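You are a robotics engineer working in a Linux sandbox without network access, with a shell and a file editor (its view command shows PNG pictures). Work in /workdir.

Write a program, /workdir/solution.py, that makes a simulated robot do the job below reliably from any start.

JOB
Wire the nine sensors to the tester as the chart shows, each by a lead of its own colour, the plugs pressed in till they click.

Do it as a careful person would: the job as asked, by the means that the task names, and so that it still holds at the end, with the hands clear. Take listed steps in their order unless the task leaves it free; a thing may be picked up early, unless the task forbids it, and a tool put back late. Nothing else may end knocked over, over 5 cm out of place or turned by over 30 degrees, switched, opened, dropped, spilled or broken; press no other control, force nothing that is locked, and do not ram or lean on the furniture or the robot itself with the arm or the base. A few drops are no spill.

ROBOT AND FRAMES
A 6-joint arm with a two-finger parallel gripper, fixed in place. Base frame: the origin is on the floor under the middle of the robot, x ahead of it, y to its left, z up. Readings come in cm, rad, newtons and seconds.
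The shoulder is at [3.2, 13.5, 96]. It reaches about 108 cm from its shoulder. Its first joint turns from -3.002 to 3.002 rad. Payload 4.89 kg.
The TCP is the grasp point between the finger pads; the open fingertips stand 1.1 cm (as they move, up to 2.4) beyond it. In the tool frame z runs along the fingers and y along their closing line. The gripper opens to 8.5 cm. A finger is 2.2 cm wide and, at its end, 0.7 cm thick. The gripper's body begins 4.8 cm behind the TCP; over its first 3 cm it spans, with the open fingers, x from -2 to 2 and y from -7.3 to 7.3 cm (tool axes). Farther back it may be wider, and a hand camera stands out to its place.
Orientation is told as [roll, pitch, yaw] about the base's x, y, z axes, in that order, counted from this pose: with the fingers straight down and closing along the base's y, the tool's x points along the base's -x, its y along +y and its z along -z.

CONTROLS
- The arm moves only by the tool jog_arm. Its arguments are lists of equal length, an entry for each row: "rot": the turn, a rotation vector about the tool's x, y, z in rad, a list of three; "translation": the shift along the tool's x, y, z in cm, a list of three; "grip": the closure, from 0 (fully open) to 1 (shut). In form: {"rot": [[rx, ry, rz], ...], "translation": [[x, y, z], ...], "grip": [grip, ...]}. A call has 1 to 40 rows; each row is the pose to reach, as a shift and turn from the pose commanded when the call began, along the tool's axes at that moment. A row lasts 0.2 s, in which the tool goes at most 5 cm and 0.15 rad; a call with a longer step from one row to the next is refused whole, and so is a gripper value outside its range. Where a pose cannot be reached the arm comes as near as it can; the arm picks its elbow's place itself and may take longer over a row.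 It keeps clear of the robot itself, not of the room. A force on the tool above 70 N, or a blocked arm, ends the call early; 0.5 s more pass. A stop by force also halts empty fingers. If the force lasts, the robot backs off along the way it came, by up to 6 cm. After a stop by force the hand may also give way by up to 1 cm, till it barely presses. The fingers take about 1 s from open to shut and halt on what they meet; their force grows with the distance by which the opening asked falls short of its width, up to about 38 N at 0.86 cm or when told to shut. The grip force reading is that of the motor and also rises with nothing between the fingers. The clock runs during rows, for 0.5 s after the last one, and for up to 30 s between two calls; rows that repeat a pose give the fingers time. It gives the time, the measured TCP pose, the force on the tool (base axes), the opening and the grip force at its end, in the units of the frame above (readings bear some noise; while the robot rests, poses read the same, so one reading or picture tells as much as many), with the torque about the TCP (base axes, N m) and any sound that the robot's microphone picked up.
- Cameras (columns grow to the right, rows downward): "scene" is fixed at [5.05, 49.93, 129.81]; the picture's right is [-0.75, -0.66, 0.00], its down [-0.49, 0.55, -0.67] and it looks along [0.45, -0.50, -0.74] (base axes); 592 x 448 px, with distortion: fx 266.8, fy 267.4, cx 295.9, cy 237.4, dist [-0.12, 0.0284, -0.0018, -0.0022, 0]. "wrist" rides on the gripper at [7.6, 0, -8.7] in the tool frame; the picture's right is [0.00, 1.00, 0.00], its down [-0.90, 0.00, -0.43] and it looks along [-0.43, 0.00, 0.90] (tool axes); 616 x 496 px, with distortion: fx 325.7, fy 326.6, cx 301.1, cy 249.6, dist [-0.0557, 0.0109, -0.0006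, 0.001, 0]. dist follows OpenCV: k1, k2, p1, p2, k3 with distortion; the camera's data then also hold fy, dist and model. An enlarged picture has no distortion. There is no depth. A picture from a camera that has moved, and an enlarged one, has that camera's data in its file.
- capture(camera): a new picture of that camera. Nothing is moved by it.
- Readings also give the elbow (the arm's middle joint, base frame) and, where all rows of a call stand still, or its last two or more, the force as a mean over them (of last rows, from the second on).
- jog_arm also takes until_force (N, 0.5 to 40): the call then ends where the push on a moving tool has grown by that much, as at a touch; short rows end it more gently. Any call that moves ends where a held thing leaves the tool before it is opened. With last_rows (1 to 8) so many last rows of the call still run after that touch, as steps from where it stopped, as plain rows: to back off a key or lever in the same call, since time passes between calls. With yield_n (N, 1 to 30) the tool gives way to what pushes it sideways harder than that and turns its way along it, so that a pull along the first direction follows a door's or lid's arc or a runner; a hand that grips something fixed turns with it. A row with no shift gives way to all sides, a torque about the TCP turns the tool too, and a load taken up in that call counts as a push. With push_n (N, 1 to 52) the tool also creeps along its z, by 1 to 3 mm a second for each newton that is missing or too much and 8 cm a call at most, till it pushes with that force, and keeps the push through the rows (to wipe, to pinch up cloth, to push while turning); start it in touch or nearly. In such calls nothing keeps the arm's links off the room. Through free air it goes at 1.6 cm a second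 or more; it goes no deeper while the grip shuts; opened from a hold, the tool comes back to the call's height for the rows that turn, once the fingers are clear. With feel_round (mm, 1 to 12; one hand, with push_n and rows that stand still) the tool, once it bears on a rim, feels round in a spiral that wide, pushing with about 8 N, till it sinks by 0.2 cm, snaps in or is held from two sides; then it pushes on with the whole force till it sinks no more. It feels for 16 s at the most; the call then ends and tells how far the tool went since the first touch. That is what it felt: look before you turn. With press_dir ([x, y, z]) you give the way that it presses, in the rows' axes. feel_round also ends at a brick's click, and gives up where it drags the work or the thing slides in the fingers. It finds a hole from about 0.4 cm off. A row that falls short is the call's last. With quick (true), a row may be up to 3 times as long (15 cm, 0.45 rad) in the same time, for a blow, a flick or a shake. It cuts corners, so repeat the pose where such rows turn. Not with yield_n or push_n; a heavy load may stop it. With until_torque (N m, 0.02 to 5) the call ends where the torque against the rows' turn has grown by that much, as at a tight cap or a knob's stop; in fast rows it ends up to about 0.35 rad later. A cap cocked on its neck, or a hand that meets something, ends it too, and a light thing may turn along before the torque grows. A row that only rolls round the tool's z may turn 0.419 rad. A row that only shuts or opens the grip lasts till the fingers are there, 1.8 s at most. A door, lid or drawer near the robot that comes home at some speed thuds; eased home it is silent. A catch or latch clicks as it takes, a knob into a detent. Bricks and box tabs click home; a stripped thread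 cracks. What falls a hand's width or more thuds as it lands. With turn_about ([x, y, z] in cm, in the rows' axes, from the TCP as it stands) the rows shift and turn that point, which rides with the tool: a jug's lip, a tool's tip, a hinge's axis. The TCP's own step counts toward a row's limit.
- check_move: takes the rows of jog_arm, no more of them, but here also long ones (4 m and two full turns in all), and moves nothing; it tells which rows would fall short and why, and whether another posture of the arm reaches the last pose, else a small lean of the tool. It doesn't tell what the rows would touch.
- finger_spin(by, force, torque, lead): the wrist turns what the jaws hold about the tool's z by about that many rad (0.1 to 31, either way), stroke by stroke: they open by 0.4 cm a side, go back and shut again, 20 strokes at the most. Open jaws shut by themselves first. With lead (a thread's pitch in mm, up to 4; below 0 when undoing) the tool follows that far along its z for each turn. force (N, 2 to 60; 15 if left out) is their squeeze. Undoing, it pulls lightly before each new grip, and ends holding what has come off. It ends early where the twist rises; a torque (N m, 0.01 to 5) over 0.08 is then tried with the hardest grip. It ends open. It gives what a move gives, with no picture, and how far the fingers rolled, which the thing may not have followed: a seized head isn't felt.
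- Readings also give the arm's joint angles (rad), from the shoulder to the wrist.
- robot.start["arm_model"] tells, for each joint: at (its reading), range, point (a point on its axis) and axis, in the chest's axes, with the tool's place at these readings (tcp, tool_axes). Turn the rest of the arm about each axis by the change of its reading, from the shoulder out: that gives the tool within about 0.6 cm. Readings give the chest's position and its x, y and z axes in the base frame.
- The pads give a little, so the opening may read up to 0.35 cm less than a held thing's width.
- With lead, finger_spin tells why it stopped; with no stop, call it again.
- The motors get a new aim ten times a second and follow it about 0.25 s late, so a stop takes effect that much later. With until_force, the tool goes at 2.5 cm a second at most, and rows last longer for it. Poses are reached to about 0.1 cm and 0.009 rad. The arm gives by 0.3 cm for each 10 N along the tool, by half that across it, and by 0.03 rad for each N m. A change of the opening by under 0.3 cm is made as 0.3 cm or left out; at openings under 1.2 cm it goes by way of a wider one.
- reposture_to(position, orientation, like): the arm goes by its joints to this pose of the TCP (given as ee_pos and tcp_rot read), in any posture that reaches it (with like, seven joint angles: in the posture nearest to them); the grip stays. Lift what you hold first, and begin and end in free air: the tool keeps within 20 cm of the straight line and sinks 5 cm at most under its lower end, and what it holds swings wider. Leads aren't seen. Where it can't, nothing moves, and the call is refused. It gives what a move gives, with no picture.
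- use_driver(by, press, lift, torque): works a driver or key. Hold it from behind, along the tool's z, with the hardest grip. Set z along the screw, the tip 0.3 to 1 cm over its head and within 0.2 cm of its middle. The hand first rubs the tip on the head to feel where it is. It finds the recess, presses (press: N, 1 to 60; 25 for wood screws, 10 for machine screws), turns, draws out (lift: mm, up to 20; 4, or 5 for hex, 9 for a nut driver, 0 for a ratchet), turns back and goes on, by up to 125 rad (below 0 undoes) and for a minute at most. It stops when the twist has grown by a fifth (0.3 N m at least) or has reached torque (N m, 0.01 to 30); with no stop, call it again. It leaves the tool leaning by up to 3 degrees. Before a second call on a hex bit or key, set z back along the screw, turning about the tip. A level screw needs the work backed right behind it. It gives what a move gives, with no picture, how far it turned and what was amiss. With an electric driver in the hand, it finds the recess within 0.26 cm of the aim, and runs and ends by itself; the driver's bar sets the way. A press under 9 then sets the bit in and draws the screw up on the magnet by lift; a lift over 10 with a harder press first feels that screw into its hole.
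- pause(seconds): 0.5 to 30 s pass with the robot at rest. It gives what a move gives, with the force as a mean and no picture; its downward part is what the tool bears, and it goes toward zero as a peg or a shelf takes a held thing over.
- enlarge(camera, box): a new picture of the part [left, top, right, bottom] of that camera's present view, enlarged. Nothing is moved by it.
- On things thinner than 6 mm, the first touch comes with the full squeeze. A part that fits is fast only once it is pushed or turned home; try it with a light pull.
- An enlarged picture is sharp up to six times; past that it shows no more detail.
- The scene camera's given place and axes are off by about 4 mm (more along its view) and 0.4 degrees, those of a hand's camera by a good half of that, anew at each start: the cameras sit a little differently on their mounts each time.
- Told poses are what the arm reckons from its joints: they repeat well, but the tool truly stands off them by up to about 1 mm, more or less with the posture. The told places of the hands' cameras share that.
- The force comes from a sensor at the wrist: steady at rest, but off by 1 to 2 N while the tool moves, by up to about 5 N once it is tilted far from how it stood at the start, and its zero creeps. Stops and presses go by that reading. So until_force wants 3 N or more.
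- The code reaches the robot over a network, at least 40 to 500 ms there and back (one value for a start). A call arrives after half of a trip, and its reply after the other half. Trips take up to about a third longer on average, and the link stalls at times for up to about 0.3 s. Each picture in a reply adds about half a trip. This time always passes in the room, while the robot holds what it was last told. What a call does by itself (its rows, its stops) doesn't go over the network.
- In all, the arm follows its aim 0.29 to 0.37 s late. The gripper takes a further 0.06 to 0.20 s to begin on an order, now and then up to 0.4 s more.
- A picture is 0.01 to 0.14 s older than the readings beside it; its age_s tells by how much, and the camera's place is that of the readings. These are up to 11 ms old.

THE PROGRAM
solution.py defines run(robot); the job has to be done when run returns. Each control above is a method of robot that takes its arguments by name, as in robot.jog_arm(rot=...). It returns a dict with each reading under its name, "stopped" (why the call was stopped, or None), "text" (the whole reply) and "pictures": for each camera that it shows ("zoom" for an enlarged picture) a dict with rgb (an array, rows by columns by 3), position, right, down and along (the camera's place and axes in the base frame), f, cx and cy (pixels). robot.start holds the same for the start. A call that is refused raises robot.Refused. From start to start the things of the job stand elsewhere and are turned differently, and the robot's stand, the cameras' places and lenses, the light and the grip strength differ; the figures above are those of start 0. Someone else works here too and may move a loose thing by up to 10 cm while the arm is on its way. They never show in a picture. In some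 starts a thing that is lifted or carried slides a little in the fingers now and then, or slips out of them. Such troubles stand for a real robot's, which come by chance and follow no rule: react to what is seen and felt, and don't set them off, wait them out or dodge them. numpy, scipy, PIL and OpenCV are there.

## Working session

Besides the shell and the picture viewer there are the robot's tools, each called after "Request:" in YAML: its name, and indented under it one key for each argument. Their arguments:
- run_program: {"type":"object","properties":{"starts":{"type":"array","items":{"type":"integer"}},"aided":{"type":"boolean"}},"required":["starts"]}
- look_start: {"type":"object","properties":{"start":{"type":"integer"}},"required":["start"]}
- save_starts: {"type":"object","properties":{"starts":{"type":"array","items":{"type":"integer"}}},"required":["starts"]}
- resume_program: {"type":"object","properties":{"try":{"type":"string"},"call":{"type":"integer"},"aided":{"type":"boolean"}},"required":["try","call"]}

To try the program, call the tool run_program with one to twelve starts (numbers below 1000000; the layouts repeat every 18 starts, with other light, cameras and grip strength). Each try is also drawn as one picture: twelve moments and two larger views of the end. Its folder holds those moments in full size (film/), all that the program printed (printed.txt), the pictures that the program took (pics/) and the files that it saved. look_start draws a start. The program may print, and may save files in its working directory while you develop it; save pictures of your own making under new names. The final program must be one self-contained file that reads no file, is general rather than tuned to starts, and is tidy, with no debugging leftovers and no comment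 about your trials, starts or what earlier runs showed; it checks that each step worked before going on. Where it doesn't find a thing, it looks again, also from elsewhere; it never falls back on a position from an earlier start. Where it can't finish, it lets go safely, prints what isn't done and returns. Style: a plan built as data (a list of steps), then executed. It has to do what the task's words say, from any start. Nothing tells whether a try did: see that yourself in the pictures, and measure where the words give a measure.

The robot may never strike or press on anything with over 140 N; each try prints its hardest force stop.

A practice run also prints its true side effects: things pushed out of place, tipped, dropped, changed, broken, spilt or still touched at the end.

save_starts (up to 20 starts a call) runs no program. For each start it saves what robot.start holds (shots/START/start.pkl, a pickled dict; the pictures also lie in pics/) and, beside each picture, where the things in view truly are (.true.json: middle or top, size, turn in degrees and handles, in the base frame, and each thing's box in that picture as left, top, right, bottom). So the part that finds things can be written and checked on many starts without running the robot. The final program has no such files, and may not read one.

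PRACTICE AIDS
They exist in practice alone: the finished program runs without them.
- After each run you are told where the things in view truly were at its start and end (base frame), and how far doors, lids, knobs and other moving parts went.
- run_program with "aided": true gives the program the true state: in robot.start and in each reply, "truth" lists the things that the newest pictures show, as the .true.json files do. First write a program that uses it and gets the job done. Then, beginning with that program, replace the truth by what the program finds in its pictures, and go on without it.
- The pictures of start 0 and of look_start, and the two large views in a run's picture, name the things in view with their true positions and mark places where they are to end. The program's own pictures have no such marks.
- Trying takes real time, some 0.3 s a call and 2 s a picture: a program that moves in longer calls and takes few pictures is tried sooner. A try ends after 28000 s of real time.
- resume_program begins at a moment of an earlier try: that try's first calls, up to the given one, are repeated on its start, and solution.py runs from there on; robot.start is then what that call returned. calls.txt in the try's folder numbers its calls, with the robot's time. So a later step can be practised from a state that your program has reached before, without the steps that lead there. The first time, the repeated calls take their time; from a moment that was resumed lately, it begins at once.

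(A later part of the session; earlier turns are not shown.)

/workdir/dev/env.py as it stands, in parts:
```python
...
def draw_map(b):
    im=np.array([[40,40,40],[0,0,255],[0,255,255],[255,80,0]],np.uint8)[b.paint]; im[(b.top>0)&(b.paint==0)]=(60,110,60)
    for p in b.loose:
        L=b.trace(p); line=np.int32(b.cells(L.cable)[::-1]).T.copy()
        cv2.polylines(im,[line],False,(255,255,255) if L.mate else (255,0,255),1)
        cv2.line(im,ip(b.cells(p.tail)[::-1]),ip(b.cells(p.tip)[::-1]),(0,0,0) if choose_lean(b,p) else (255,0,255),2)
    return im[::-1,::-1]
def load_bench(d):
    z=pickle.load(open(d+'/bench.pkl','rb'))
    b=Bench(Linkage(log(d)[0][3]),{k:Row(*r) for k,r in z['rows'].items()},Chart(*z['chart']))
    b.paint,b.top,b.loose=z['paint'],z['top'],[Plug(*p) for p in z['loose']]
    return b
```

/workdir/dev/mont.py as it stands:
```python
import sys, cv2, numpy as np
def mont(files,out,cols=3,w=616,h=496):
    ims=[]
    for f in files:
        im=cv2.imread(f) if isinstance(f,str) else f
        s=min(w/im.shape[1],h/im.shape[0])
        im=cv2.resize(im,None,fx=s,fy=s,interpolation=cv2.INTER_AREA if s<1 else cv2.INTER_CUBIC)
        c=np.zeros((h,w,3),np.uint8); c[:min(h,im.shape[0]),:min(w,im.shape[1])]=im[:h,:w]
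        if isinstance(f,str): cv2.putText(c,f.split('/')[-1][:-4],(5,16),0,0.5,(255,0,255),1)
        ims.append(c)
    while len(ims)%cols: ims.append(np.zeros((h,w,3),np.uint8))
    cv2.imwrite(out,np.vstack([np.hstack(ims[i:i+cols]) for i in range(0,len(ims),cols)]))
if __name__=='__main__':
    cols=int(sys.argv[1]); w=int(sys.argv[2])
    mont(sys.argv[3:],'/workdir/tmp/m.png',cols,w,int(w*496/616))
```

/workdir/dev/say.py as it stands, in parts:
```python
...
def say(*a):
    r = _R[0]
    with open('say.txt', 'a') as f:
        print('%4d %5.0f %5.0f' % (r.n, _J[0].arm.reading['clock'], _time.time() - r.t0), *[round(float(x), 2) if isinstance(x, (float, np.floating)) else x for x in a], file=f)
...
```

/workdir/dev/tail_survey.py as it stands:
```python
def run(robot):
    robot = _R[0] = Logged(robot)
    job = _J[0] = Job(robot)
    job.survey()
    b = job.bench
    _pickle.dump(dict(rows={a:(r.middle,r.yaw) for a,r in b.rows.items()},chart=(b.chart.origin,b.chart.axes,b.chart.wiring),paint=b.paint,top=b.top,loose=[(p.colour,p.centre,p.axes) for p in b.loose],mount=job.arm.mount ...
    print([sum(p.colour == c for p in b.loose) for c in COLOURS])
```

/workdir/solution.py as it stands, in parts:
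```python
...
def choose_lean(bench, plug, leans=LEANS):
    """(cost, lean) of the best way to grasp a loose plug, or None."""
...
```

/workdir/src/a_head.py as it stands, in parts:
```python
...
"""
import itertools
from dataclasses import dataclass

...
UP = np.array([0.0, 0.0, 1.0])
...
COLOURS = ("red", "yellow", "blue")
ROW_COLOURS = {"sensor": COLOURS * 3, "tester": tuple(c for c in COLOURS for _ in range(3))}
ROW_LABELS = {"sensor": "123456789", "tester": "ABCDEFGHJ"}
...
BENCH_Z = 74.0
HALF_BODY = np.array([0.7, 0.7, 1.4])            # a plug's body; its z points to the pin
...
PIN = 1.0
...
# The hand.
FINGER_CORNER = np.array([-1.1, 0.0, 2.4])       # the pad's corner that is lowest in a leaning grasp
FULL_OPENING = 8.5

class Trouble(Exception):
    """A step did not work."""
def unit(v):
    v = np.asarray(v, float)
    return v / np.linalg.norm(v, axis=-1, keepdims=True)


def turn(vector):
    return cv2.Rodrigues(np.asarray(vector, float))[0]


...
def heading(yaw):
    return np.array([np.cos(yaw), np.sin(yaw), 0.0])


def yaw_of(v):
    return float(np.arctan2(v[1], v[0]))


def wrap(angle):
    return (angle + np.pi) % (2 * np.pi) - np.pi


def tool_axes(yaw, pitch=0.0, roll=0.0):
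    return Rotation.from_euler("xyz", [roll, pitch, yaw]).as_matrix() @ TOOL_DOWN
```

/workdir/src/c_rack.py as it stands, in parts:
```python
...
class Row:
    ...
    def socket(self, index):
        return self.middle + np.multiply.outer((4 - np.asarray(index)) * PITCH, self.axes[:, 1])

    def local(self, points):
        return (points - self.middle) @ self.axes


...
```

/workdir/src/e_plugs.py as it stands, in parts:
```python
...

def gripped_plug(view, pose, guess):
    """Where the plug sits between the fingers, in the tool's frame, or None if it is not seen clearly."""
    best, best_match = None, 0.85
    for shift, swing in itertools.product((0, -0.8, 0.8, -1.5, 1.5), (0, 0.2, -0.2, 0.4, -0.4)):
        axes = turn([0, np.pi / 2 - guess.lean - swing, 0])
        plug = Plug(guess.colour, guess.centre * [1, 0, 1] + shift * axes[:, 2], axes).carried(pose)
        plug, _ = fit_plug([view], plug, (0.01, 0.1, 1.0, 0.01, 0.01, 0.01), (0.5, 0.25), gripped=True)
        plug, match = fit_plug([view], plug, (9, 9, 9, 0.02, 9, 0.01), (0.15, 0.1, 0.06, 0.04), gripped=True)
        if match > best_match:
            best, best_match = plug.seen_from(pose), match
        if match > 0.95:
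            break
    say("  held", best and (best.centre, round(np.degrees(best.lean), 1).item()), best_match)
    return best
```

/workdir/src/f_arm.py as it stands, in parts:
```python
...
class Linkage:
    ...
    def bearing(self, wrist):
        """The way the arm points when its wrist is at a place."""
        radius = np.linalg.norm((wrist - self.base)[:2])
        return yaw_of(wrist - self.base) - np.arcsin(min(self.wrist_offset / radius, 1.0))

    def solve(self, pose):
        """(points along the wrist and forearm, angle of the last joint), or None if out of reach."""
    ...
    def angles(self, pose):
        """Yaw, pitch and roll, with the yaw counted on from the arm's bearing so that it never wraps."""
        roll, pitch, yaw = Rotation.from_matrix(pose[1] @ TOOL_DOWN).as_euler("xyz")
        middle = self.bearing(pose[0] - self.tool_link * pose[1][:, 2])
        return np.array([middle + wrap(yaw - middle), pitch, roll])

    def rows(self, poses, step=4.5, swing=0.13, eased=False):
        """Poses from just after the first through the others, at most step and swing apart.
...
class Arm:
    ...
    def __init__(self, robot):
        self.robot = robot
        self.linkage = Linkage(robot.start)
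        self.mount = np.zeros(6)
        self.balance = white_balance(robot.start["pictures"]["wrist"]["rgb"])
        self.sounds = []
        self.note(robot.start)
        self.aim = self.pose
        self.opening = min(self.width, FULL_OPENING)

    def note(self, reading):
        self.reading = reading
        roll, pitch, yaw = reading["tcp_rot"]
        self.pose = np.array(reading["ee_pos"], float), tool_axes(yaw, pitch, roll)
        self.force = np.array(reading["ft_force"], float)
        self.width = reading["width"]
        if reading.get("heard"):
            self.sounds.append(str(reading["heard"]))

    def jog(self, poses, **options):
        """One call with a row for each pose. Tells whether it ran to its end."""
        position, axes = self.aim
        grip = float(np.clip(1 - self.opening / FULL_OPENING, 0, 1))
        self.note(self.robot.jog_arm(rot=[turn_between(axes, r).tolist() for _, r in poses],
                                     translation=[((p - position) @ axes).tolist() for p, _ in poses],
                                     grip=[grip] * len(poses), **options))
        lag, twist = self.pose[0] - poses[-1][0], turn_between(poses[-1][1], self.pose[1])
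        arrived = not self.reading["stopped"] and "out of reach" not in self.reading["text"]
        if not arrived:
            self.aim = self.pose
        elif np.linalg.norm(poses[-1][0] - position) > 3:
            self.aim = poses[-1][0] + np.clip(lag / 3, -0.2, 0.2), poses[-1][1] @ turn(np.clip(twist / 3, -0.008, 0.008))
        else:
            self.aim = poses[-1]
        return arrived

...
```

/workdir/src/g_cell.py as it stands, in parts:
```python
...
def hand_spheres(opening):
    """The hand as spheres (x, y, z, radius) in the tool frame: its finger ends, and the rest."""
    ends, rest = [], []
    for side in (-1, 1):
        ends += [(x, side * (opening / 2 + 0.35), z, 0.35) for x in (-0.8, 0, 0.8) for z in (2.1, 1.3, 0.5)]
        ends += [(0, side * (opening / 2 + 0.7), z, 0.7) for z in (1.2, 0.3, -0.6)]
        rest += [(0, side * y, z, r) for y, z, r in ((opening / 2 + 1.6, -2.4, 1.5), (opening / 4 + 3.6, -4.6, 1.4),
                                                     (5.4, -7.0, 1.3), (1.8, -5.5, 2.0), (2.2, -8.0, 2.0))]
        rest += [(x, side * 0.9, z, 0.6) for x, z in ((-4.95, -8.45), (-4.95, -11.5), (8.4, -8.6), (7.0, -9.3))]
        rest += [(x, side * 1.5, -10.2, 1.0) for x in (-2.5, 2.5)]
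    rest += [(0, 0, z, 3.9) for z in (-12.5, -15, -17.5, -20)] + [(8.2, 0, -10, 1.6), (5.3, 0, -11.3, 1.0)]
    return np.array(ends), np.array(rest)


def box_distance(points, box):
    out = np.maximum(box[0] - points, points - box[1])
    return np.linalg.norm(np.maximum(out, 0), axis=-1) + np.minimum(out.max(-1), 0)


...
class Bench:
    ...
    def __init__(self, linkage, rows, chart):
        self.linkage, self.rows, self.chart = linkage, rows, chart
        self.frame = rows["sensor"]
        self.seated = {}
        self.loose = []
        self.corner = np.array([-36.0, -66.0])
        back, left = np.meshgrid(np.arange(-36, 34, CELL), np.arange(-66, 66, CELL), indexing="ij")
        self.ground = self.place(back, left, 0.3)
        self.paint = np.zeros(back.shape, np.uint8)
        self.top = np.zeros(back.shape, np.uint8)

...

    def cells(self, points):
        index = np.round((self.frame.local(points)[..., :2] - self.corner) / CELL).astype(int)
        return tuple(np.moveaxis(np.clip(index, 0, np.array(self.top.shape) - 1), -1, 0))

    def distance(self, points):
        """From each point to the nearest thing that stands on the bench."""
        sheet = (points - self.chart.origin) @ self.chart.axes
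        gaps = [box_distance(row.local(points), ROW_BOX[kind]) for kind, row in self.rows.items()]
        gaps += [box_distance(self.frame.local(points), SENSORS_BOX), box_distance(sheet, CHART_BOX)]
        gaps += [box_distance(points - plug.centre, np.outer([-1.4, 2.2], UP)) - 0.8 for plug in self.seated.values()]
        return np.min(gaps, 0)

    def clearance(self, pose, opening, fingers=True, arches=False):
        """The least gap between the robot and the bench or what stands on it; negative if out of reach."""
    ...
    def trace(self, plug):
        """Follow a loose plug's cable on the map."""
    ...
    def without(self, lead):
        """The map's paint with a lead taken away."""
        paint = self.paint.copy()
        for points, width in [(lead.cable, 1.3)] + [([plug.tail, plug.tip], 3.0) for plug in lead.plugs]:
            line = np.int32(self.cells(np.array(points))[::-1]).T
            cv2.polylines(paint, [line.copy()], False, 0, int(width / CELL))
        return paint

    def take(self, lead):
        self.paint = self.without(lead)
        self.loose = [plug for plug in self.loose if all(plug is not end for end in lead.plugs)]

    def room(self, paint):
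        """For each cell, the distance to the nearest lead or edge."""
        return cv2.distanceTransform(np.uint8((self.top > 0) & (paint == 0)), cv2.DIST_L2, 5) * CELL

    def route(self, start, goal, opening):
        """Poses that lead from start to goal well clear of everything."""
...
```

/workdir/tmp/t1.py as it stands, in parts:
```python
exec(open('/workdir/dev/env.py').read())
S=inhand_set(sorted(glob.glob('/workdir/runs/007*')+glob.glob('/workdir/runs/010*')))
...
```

View /workdir/tmp/m.png

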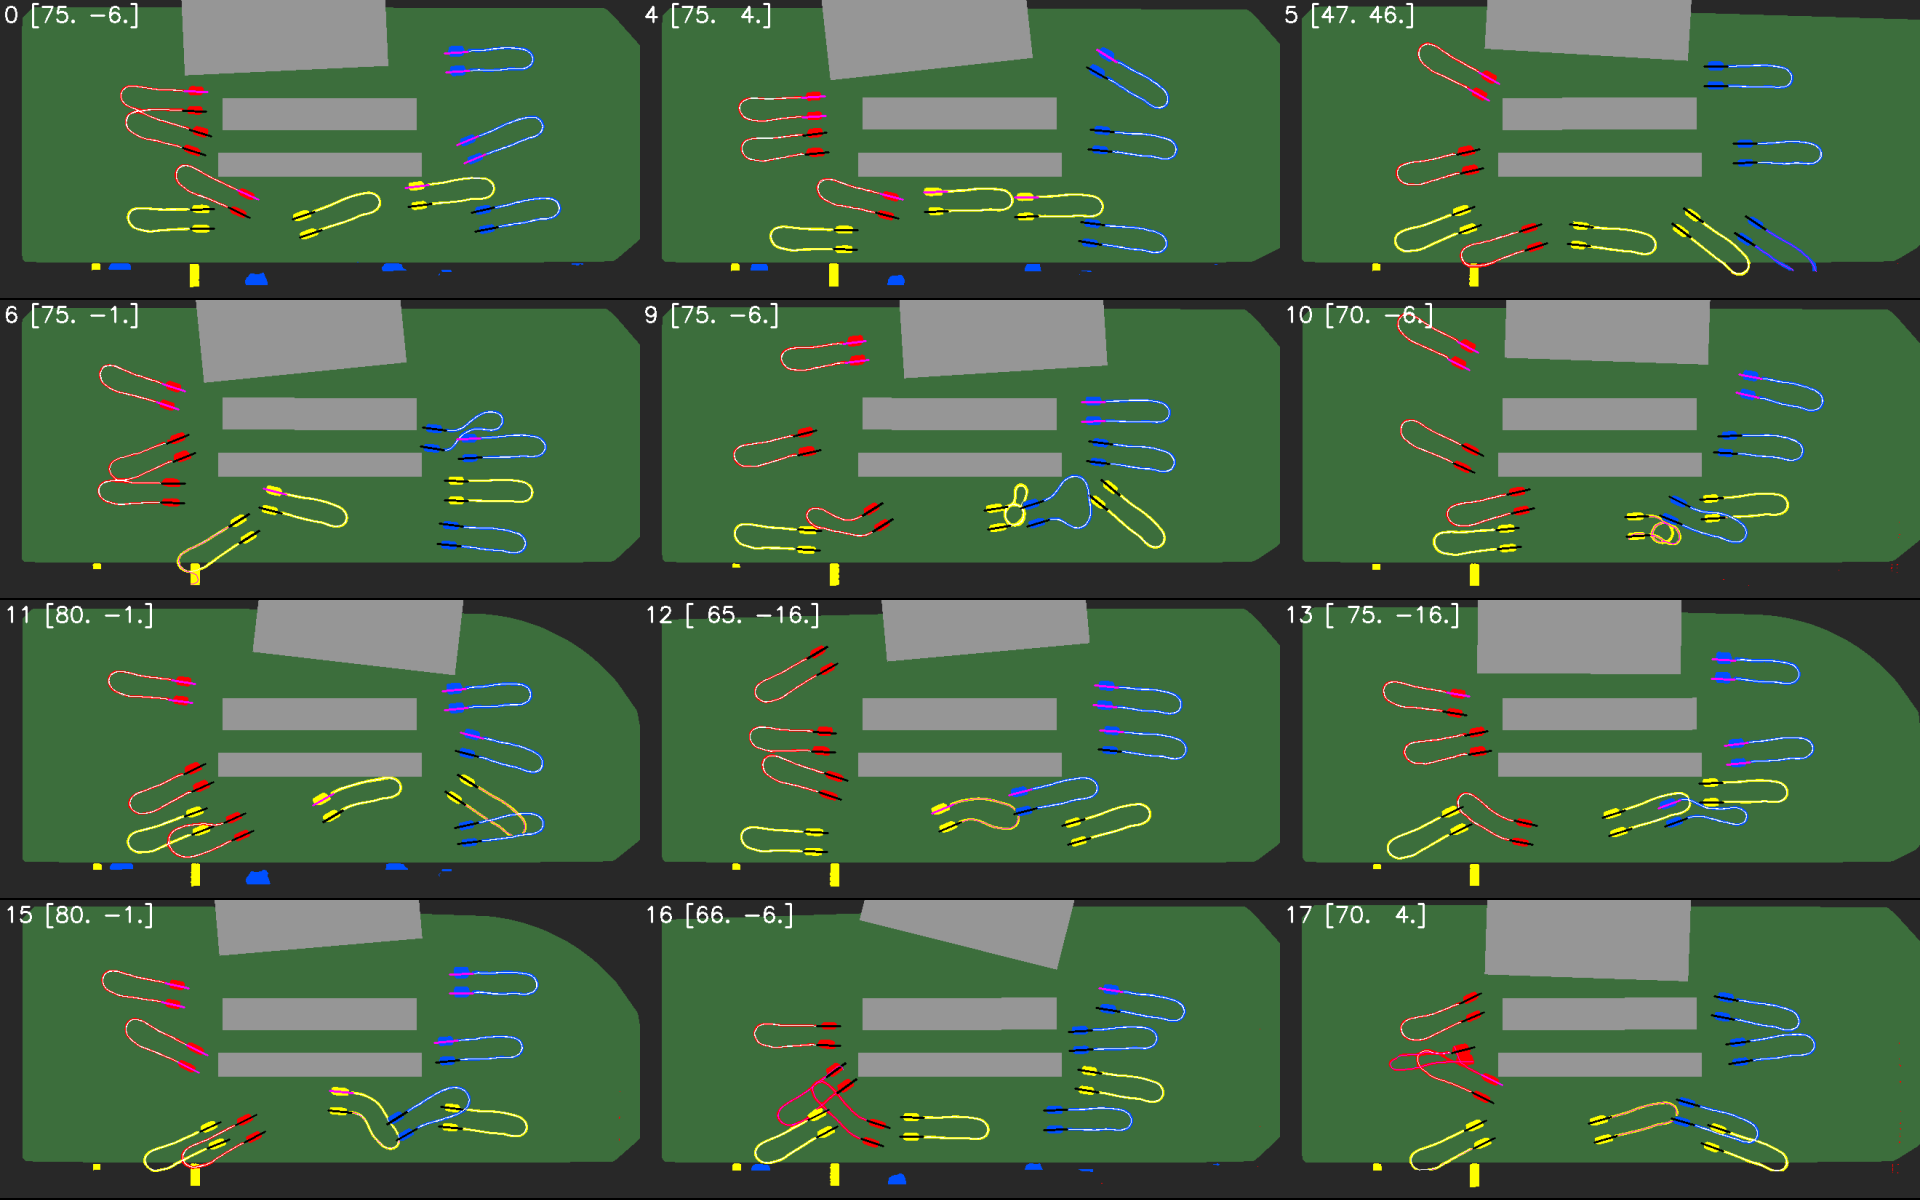

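```bash
cd /workdir
python3 - <<'E'
import re,numpy as np
for s in (0,1,3,4):
    out=[]
    L=open(f'runs/011_start{s}/say.txt').read().split('\n')
    for i,l in enumerate(L):
        if ' lay ' in l: yaw=float(l.split('yaw')[1].split()[0]); k='S'
        if 'carry yaw' in l: yaw=float(l.split('yaw')[1].split()[0]); k='T'
        if 'touch' in l:
            v=[np.array(x.split(),float) for x in re.findall(r'\[([-\d\. ]+)\]',l)]
            h=np.array([np.cos(np.radians(yaw)),np.sin(np.radians(yaw))]); n=np.array([-h[1],h[0]])
            p=[np.array(x.split(),float) for x in re.findall(r'\[([-\d\. ]+)\]',L[i+1])] if 'push' in L[i+1] else None
            f=lambda a:'%5.2f %5.2f'%(a[:2]@h,a[:2]@n)
            print(s,k,'%4d'%yaw,'z %5.2f'%v[0][2],'off',f(v[0]),'eye',f(v[2]) if len(v)>2 else '   -    -  ','| end',f(p[0]) if p else '', ('F %s %4.0f'%(f(p[1]),p[1][2])) if p else '')
E
```

```text
0 S -104 z -0.50 off -0.03  0.04 eye -0.05  0.04 | end -0.02  0.05 F -1.90 -1.03   22
0 T  105 z -0.68 off -0.04 -0.03 eye -0.10 -0.02 | end -0.03 -0.02 F -1.13 -3.84   21
0 S -104 z -0.48 off -0.02  0.07 eye -0.05  0.08 | end -0.02  0.12 F  1.28 -7.11   25
0 T  105 z -0.79 off  0.00 -0.03 eye -0.07 -0.03 | end -0.03 -0.03 F  2.49  1.19   20
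0 S  105 z -0.57 off -0.01 -0.01 eye -0.04 -0.02 | end  0.01 -0.03 F  1.42  0.65   21
0 T    0 z -0.52 off  0.05  0.04 eye    -    -   | end  0.08  0.03 F -4.40  3.10   18
0 S -164 z -0.56 off -0.06  0.05 eye -0.07  0.03 | end -0.04  0.03 F -2.98 -1.48   25
1 S -105 z -0.52 off -0.06  0.02 eye -0.02  0.01 | end -0.03 -0.01 F -1.76 -0.78   24
1 T  105 z -0.55 off  0.04 -0.00 eye -0.07  0.02 | end  0.04  0.01 F  1.89  4.36   25
1 S -105 z -0.25 off -0.00  0.05 eye -0.05  0.01 | end -0.09 -0.01 F  1.69 -3.59   26
1 T  120 z -0.54 off  0.03 -0.02 eye -0.07 -0.03 | end  0.05 -0.03 F  6.41  2.30   29
1 S -105 z -0.85 off -0.09 -0.02 eye -0.06 -0.03 | end -0.07 -0.03 F -3.38 -8.26   19
1 T  120 z -0.93 off -0.02 -0.01 eye -0.09 -0.01 | end  
1 S  105 z -0.57 off  0.02 -0.01 eye    -    -   | end  0.04 -0.02 F  4.56  2.71   24
1 T  -90 z -0.88 off -0.07  0.01 eye    -    -   | end  
1 S -105 z -0.54 off -0.07 -0.03 eye -0.07 -0.03 | end -0.07 -0.01 F  2.44 -2.14   24
1 T  120 z -0.68 off  0.08 -0.04 eye -0.00 -0.04 | end  0.10 -0.07 F  9.02  0.22   24
1 S   90 z -0.70 off  0.01 -0.01 eye    -    -   | end  0.04 -0.01 F  2.90  5.70   25
1 T -120 z -0.41 off -0.05 -0.03 eye -0.03 -0.01 | end -0.06 -0.02 F  2.11 -2.25   26
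1 S   90 z -0.59 off  0.02  0.01 eye    -    -   | end  0.05 -0.02 F  0.40  5.00   24
1 T  -90 z -0.22 off  0.00  0.03 eye    -    -   | end  
1 T  -90 z -0.59 off -0.05 -0.02 eye    -    -   | end -0.03 -0.03 F  2.30 -6.00   23
1 S  -90 z -0.51 off -0.05  0.00 eye    -    -   | end -0.05  0.01 F -1.50  1.40   -3
1 T  105 z -0.52 off  0.01 -0.00 eye -0.05 -0.01 | end  0.05 -0.00 F  2.52 -1.81   22
3 S  104 z -0.17 off -0.03 -0.06 eye  0.08  0.06 | end  
3 S  104 z -0.46 off  0.03  0.07 eye  0.07  0.06 | end  0.04  0.03 F  5.25  9.15   25
3 T -135 z -0.93 off  0.05 -0.01 eye  0.01  0.02 | end  
3 S -105 z -0.53 off  0.03  0.01 eye  0.03 -0.00 | end  0.03  0.01 F  3.49 -5.28   26
3 T -165 z -0.23 off -0.04  0.04 eye  0.05  0.03 | end  0.04  0.02 F  6.53  0.42   29
3 S  -90 z -0.60 off  0.04  0.03 eye    -    -   | end  0.06  0.03 F  5.20 -6.40   24
3 T  119 z -0.69 off  0.02  0.12 eye  0.04  0.08 | end  0.04  0.08 F  4.30  4.45   24
3 S  104 z -0.17 off  0.02 -0.01 eye    -    -   | end  
3 S  104 z -0.16 off -0.01 -0.08 eye  0.06  0.07 | end  
3 S  104 z -0.15 off  0.28 -0.03 eye    -    -   | end  
3 S  104 z -0.11 off -0.20  0.01 eye    -    -   | end  
4 S -105 z -0.48 off -0.03  0.02 eye  0.03  0.03 | end -0.02  0.04 F  1.66 -0.38   23
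4 T  104 z -0.19 off -0.03 -0.03 eye  0.14 -0.06 | end  
4 T  104 z -0.42 off  0.06 -0.05 eye  0.14 -0.04 | end -0.12 -0.07 F  2.16  1.49   28
4 T  104 z -0.35 off  0.05 -0.04 eye  0.13 -0.06 | end  0.06 -0.06 F -5.78  1.24   22
4 S -105 z -0.70 off -0.01 -0.00 eye  0.07  0.03 | end  0.00  0.03 F  4.90 -9.76   25
4 T  119 z -0.48 off  0.03 -0.04 eye  0.09 -0.03 | end  0.01 -0.06 F  8.31 -1.21   26
4 S  104 z -0.45 off  0.06 -0.04 eye  0.14 -0.04 | end  0.08 -0.03 F  6.34  0.48   22
4 T -105 z -0.89 off -0.01  0.02 eye  0.07  0.03 | end  
4 S  104 z -0.78 off  0.01 -0.08 eye  0.07 -0.06 | end -0.00 -0.08 F  6.02 -2.65   23
4 T    0 z -0.35 off  0.02  0.02 eye    -    -   | end  0.04  0.02 F -4.00  0.40   28
4 T    0 z -0.39 off  0.02  0.02 eye    -    -   | end -0.07 -0.01 F -5.40  2.30   28
4 T    0 z -0.07 off  0.21  0.01 eye    -    -   | end  
4 T    0 z -0.38 off -0.28  0.02 eye    -    -   | end -0.30  0.02 F -1.80  0.30   27
```

```bash
cd /workdir
python3 - <<'E'
s=open('src/f_arm.py').read()
s=s.replace("self.sounds = []","self.clicked = False").replace('''        if reading.get("heard"):
            self.sounds.append(str(reading["heard"]))
''','''        self.clicked |= any(sound in str(reading.get("heard")) for sound in ("snap", "click"))
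''').replace('''            self.aim = poses[-1][0] + np.clip(lag / 3, -0.2, 0.2), poses[-1][1] @ turn(np.clip(twist / 3, -0.008, 0.008))
''','''            self.aim = (poses[-1][0] + np.clip(lag / 3, -0.3, 0.3),
                        poses[-1][1] @ turn(np.clip(twist / 3, -0.008, 0.008)))
''').replace('''        """One call with a row for each pose. Tells whether it ran to its end."""''','''        """One call with a row for each pose. Tells whether it got to the last one."""''')
s=s.replace('''        if not arrived:
            self.aim = self.pose
''','''        if not arrived or np.linalg.norm(lag) > 1.0 + 0.05 * np.linalg.norm(self.force):
            self.aim = self.pose
''')
open('src/f_arm.py','w').write(s)

s=open('src/g_cell.py').read()
s=s.replace('''    rest += [(0, 0, z, 3.9) for z in (-12.5, -15, -17.5, -20)] + [(8.2, 0, -10, 1.6), (5.3, 0, -11.3, 1.0)]
''','''    rest += [(0, 0, -6.8, 2.0), (8.2, 0, -10, 1.6), (5.3, 0, -11.3, 1.0)]
    rest += [(0, 0, z, 3.9) for z in (-12.5, -15, -17.5, -20)]
''')
s=s.replace('''    def take(self, lead):
        self.paint = self.without(lead)
        self.loose = [plug for plug in self.loose if all(plug is not end for end in lead.plugs)]
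''','''    def take(self, lead):
        self.paint = self.without(lead)
        self.loose = [plug for plug in self.loose if all(plug is not end for end in lead.plugs)]

    def within_reach(self, pose):
        """The pose, drawn toward the bench's front as far as the arm needs."""
        poses = ((pose[0] - step * self.frame.axes[:, 0], pose[1]) for step in np.arange(0, 45, 1.5))
        return next((p for p in poses if self.linkage.solve(p)), pose)
''')
s=s.replace('''    def cells(self, points):''','''    def socket(self, end):
        """The mouth of a socket, named by its row and its index."""
        return self.rows[end[0]].socket(end[1])

    def cells(self, points):''')
s=s.replace('''        gaps += [box_distance(points - plug.centre, np.outer([-1.4, 2.2], UP)) - 0.8 for plug in self.seated.values()]
        return np.min(gaps, 0)
''','''        mouths = np.reshape([self.socket(end) for end in self.seated], (-1, 3))
        plugs = box_distance(points[..., None, :] - mouths, np.outer([0, 4.2], UP)) - 0.8
        return np.min(gaps + [plugs.min(-1, initial=99)], 0)
''')
s=s.replace('''        self.seated = {}
''','''        self.seated = {}      # for each socket with a plug, the pose of the hand that pressed it in
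''')
open('src/g_cell.py','w').write(s)

s=open('src/a_head.py').read()
s=s.replace('''FINGER_CORNER = np.array([-1.1, 0.0, 2.4])       # the pad's corner that is lowest in a leaning grasp
''','''PAD_CORNER = np.array([1.1, 0.0, 2.4])           # a fingertip's corner on the camera's side
FINGER = 0.7                                     # a fingertip's thickness
''').replace('import itertools\n','import copy\nimport itertools\n')
open('src/a_head.py','w').write(s)

s=open('src/e_plugs.py').read()
s=s.replace('def gripped_plug(view, pose, guess):','def gripped_plug(view, pose, guess, roll):').replace('''        axes = turn([0, np.pi / 2 - guess.lean - swing, 0])
''','''        axes = turn([0, np.pi / 2 - guess.lean - swing, 0]) @ turn(roll * UP)
''')
open('src/e_plugs.py','w').write(s)
E
cat > src/h_choose.py <<'E'
# ---------------------------------------------------------------- choices

CAMERA = np.array([7.6, 0.0, -8.7])
SIGHT = unit([-0.12, 0.0, 1.0])      # the middle of the wrist picture's part that the fingers leave free
GRASP_OPENING = 2.6
HANG = 26.3                          # from a held plug's centre down to the tip of the hanging one
LOOP = 6.0                           # and how far behind the upright hand it hangs
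RELAY_COST = 5.0                     # of having to lay a lead out anew before it can be plugged in
VARIANT = dict(lay=15, press=15, hand=1)


@dataclass
class Grasp:
    """How the hand stands to a lying plug, in degrees.

    It leans back over the cable, so that a quarter turn about the fingers sets the plug upright."""
    lean: float
    roll: float
    skew: float
    cost: float = 0.0

    @property
    def can_press(self):
        return self.lean >= 45 and abs(self.roll) <= 6

    def pose(self, plug):
        lean, roll, skew = np.radians([self.lean, self.roll, self.skew])
        cable = heading(yaw_of(-plug.way) + skew)
        axes = turn(roll * cable) @ tool_axes(yaw_of(cable), lean)
        # The pads end short of the plug's shoulder, or they would land on the socket before it does.
        tips = np.array([*plug.centre[:2], BENCH_Z]) + np.clip(PAD_CORNER[0] * np.cos(lean) - 0.8, -0.25, 0) * cable
        corners = np.array([[PAD_CORNER[0], 0, 0], [0, GRASP_OPENING / 2 + FINGER, 0]]) @ axes.T
        return tips + (0.22 - 0.4 * abs(roll) + np.abs(corners[:, 2]).sum()) * UP - PAD_CORNER[2] * axes[:, 2], axes


@dataclass
class Choice:
    """A lead for a sensor. The lane leads from the sensor to where the lead's free plug is to lie."""
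    cost: float
    lead: Lead
    grasp: Grasp
    lane: np.ndarray


def raised(pose, height):
    return pose[0] + height * UP, pose[1]


def viewpoint(target, distance, yaw, pitch):
    axes = tool_axes(yaw, pitch)
    return target - axes @ (CAMERA + distance * SIGHT), axes


def upright_pose(held, tip, yaw):
    """The pose that sets a held plug upright with its tip at a place; the cable leaves toward yaw."""
    axes = tool_axes(yaw, held.lean - np.pi / 2)
    return tip - axes @ held.tip, axes


def hanging_pose(bench, held, place, height, yaw):
    """The pose in which a lead, held at that height above the bench, hangs over a place."""
    middle = bench.linkage.bearing(place - LOOP * heading(yaw))
    yaw = np.clip(yaw, middle - 2.7, middle + 2.7)
    centre = np.array([*place[:2], BENCH_Z + height]) - LOOP * heading(yaw)
    return bench.within_reach((centre - tool_axes(yaw) @ held.centre, tool_axes(yaw)))


def choose_grasp(bench, plug, wished_lean=60):
    """The best way to grasp a loose plug, or None."""
    grasps = [Grasp(lean, roll, skew) for lean in (*range(wished_lean, 44, -5), *range(30, -46, -15))
              for roll in (0, 6, -6, 12, -12, 18, -18) for skew in (0, 8, -8, 16, -16)]
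    for grasp in grasps:
        grasp.cost = 0.14 * (wished_lean - grasp.lean) if grasp.can_press else RELAY_COST + 0.02 * abs(grasp.lean - 15)
        grasp.cost += 0.25 * abs(grasp.roll) + 0.08 * abs(grasp.skew)
    others = [other for other in bench.loose if 1.0 < np.linalg.norm(other.centre - plug.centre) < 20]
    spheres = np.vstack(hand_spheres(GRASP_OPENING))
    best = None
    for grasp in sorted(grasps, key=lambda grasp: grasp.cost):
        if best and best.cost <= grasp.cost:
            break
        pose = grasp.pose(plug)
        points = pose[0] + spheres[:, :3] @ pose[1].T
        if not bench.linkage.solve(raised(pose, 2)) or np.min(bench.distance(points) - spheres[:, 3]) < 0.1:
            continue
        gap = min(bench.clearance(bench.within_reach(raised(pose, rise)), GRASP_OPENING, fingers=False)
                  for rise in (0, 4, 8))
        crowd = [box_distance((points - o.centre) @ o.axes, [-HALF_BODY, HALF_BODY]) - spheres[:, 3] for o in others]
        grasp.cost += 2 * max(0.0, 1.4 - gap) + 25 * max(0.0, 0.2 - np.min(crowd, initial=1.0))
        if gap > 0.6 and (best is None or grasp.cost < best.cost):
            best = grasp
    return best


def choose_yaw(bench, held, socket, wish):
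    """The way the cable is to leave the hand while it presses a held plug into a socket."""
    stubs = np.reshape([bench.socket(end) + height * UP for end in bench.seated for height in (3.8, 5.3)], (-1, 3))
    spheres = np.vstack(hand_spheres(GRASP_OPENING))
    options = []
    for yaw in bench.frame.yaw + np.radians(np.arange(-172.5, 173, 7.5)):
        pose = upright_pose(held, socket - PIN * UP, yaw)
        gap = min(bench.clearance(raised(pose, rise), GRASP_OPENING, fingers=False) for rise in (0, 6))
        if gap > 0.4:
            points = pose[0] + spheres[:, :3] @ pose[1].T
            near = np.min(np.linalg.norm(stubs[:, None] - points, axis=2) - spheres[:, 3], initial=9)
            options.append((abs(wrap(yaw - wish)) + 2 * max(0.0, 1.5 - near) + max(0.0, 2.0 - gap), yaw))
    if not options:
        raise Trouble("there is no room for the hand at the socket")
    say("  yaw", np.degrees(min(options)[1] - bench.frame.yaw), "wish", np.degrees(wish - bench.frame.yaw), "cost", min(options)[0])
    return bench.linkage.angles(upright_pose(held, socket, min(options)[1]))[0]


def choose_lane(bench, sensor, room, curl):
    """(cost, lane) for a lead at a sensor.

    The cable's curl should keep it off the sensors, and the lane is best on the tester socket's side."""
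    options = []
    for side, slant in itertools.product((-1, 1), (26, 30, 34, 38, 42)):
        way = heading(bench.frame.yaw + side * np.radians(90 + slant))
        track = room[bench.cells(bench.frame.socket(sensor) + np.outer(np.arange(14, 29), way))]
        cost = np.mean(np.maximum(0, 5.0 - track) ** 2) + 0.05 * abs(slant - 34)
        cost += 3 * (side * curl * VARIANT["hand"] > 0) + 1.5 * (side * (sensor - bench.chart.wiring[sensor]) < 0)
        options.append((cost + bench.setback(bench.frame.socket(sensor) + 20 * way), way))
    return min(options, key=lambda option: option[0])


def choose_lead(bench, sensor):
    """The best choice among the loose leads of a sensor's colour, or None."""
    choices = []
    for plug in bench.loose:
        if plug.colour == ROW_COLOURS["sensor"][sensor] and (grasp := choose_grasp(bench, plug)):
            lead = bench.trace(plug)
            cost, lane = choose_lane(bench, sensor, bench.room(bench.without(lead)), lead.curl * grasp.can_press)
            back, left, _ = bench.frame.local(lead.cable).T
            in_the_way = np.mean((back < -5) & (np.abs(left) < 32))
            covered = np.sum(~np.isin(bench.paint[bench.cells(lead.cable)], (0, COLOURS.index(plug.colour) + 1)))
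            cost += grasp.cost + bench.setback(plug.centre) + 2 * (lead.mate is None) + 3 * min(covered, 2)
            choices.append(Choice(cost - 4 * in_the_way + 0.1 * back.mean(), lead, grasp, lane))
    return min(choices, key=lambda choice: choice.cost, default=None)


def choose_spot(bench, near):
    """A free place in front of the sensors for a plug, and the way for its cable to lie from there."""
    room, options = bench.room(bench.paint), []
    for left, side in itertools.product(range(-36, 37, 3), (-1, 1)):
        place, way = bench.place(-11.5, left, HALF_BODY[0]), heading(bench.frame.yaw + side * np.radians(98))
        track = room[bench.cells(place + np.outer(np.arange(-4, 22), way))]
        cost = np.mean(np.maximum(0, 5.0 - track) ** 2) + 0.02 * np.linalg.norm(place + 16 * way - near)
        options.append((cost + 0.04 * abs(left + 8 * side) + bench.setback(place), place, way))
    return min(options, key=lambda option: option[0])[1:]


def choose_order(bench):
    """The sensors in the order that costs least.

    The tester's plugs grow as one run, so that the hand can always lean over empty sockets there."""
    sensor_of = {socket: sensor for sensor, socket in bench.chart.wiring.items()}

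    def extended(run, socket):
        cost, order, state = run
        state = copy.copy(state)
        choice = choose_lead(state, sensor_of[socket])
        if choice:
            state.take(choice.lead)
        state.seated = state.seated | {("sensor", sensor_of[socket]): None, ("tester", socket): None}
        return cost + (choice.cost if choice else 30 - len(order)), order + [sensor_of[socket]], state

    runs = [(0.0, [], bench)] * 10
    for size in range(1, 10):
        runs = [min(extended(runs[first + 1], first), extended(runs[first], first + size - 1), key=lambda run: run[0])
                for first in range(10 - size)]
    return runs[0][1]


E
python3 - <<'E'
s=open('/workdir/src/g_cell.py').read()
s=s.replace('''        self.loose = []
''','''        self.loose = []
        self.mishaps = []     # places where something did not work
''')
s=s.replace('''    def within_reach(self, pose):''','''    def setback(self, place):
        """A cost that steers a new attempt away from what failed before."""
        return sum(3.0 for mishap in self.mishaps if np.linalg.norm((mishap - place)[:2]) < 2.5)

    def within_reach(self, pose):''')
open('/workdir/src/g_cell.py','w').write(s)
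s=open('/workdir/dev/env.py').read()
s=s.replace('(0,0,0) if choose_lean(b,p) else','(0,0,0) if (g:=choose_grasp(b,p)) and g.can_press else')
open('/workdir/dev/env.py','w').write(s)
E
cat > tmp/t2.py <<'E'
exec(open('/workdir/dev/env.py').read())
from multiprocessing import Pool
def f(k):
    b=load_bench(f'/workdir/runs/012_start{k}'); t=time.time(); order=choose_order(b); out=f'{k} {time.time()-t:.0f}s '
    for s in order:
        c=choose_lead(b,s)
        if c is None: out+='NONE '; continue
        g=c.grasp; room=b.room(b.without(c.lead)); side=np.sign(c.lane@b.frame.axes[:,1])
        out+=f"{s+1}{ROW_LABELS['tester'][b.chart.wiring[s]]}({g.lean},{g.roll},{g.skew} {'LR'[int(side<0)]}{'!'*int(side*c.lead.curl>0 and g.can_press)} {room[b.cells(b.frame.socket(s)+np.outer(np.arange(17,25),c.lane))].min():.0f}) "
        b.take(c.lead); b.seated|={('sensor',s):None,('tester',b.chart.wiring[s]):None}
    return out
print('\n'.join(Pool(4).map(f,[0, 4, 5, 6, 9, 10, 11, 12, 13, 15, 16, 17])))
E
nproc; python3 tmp/t2.py
```

```text
2Traceback (most recent call last):
  File "/workdir/tmp/t2.py", line 1, in <module>
    exec(open('/workdir/dev/env.py').read())
    ~~~~^^^^^^^^^^^^^^^^^^^^^^^^^^^^^^^^^^^^
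  File "<string>", line 2, in <module>
  File "<string>", line 1086, in <module>
  File "<string>", line 1160, in Job
NameError: name 'LEANS' is not defined
```

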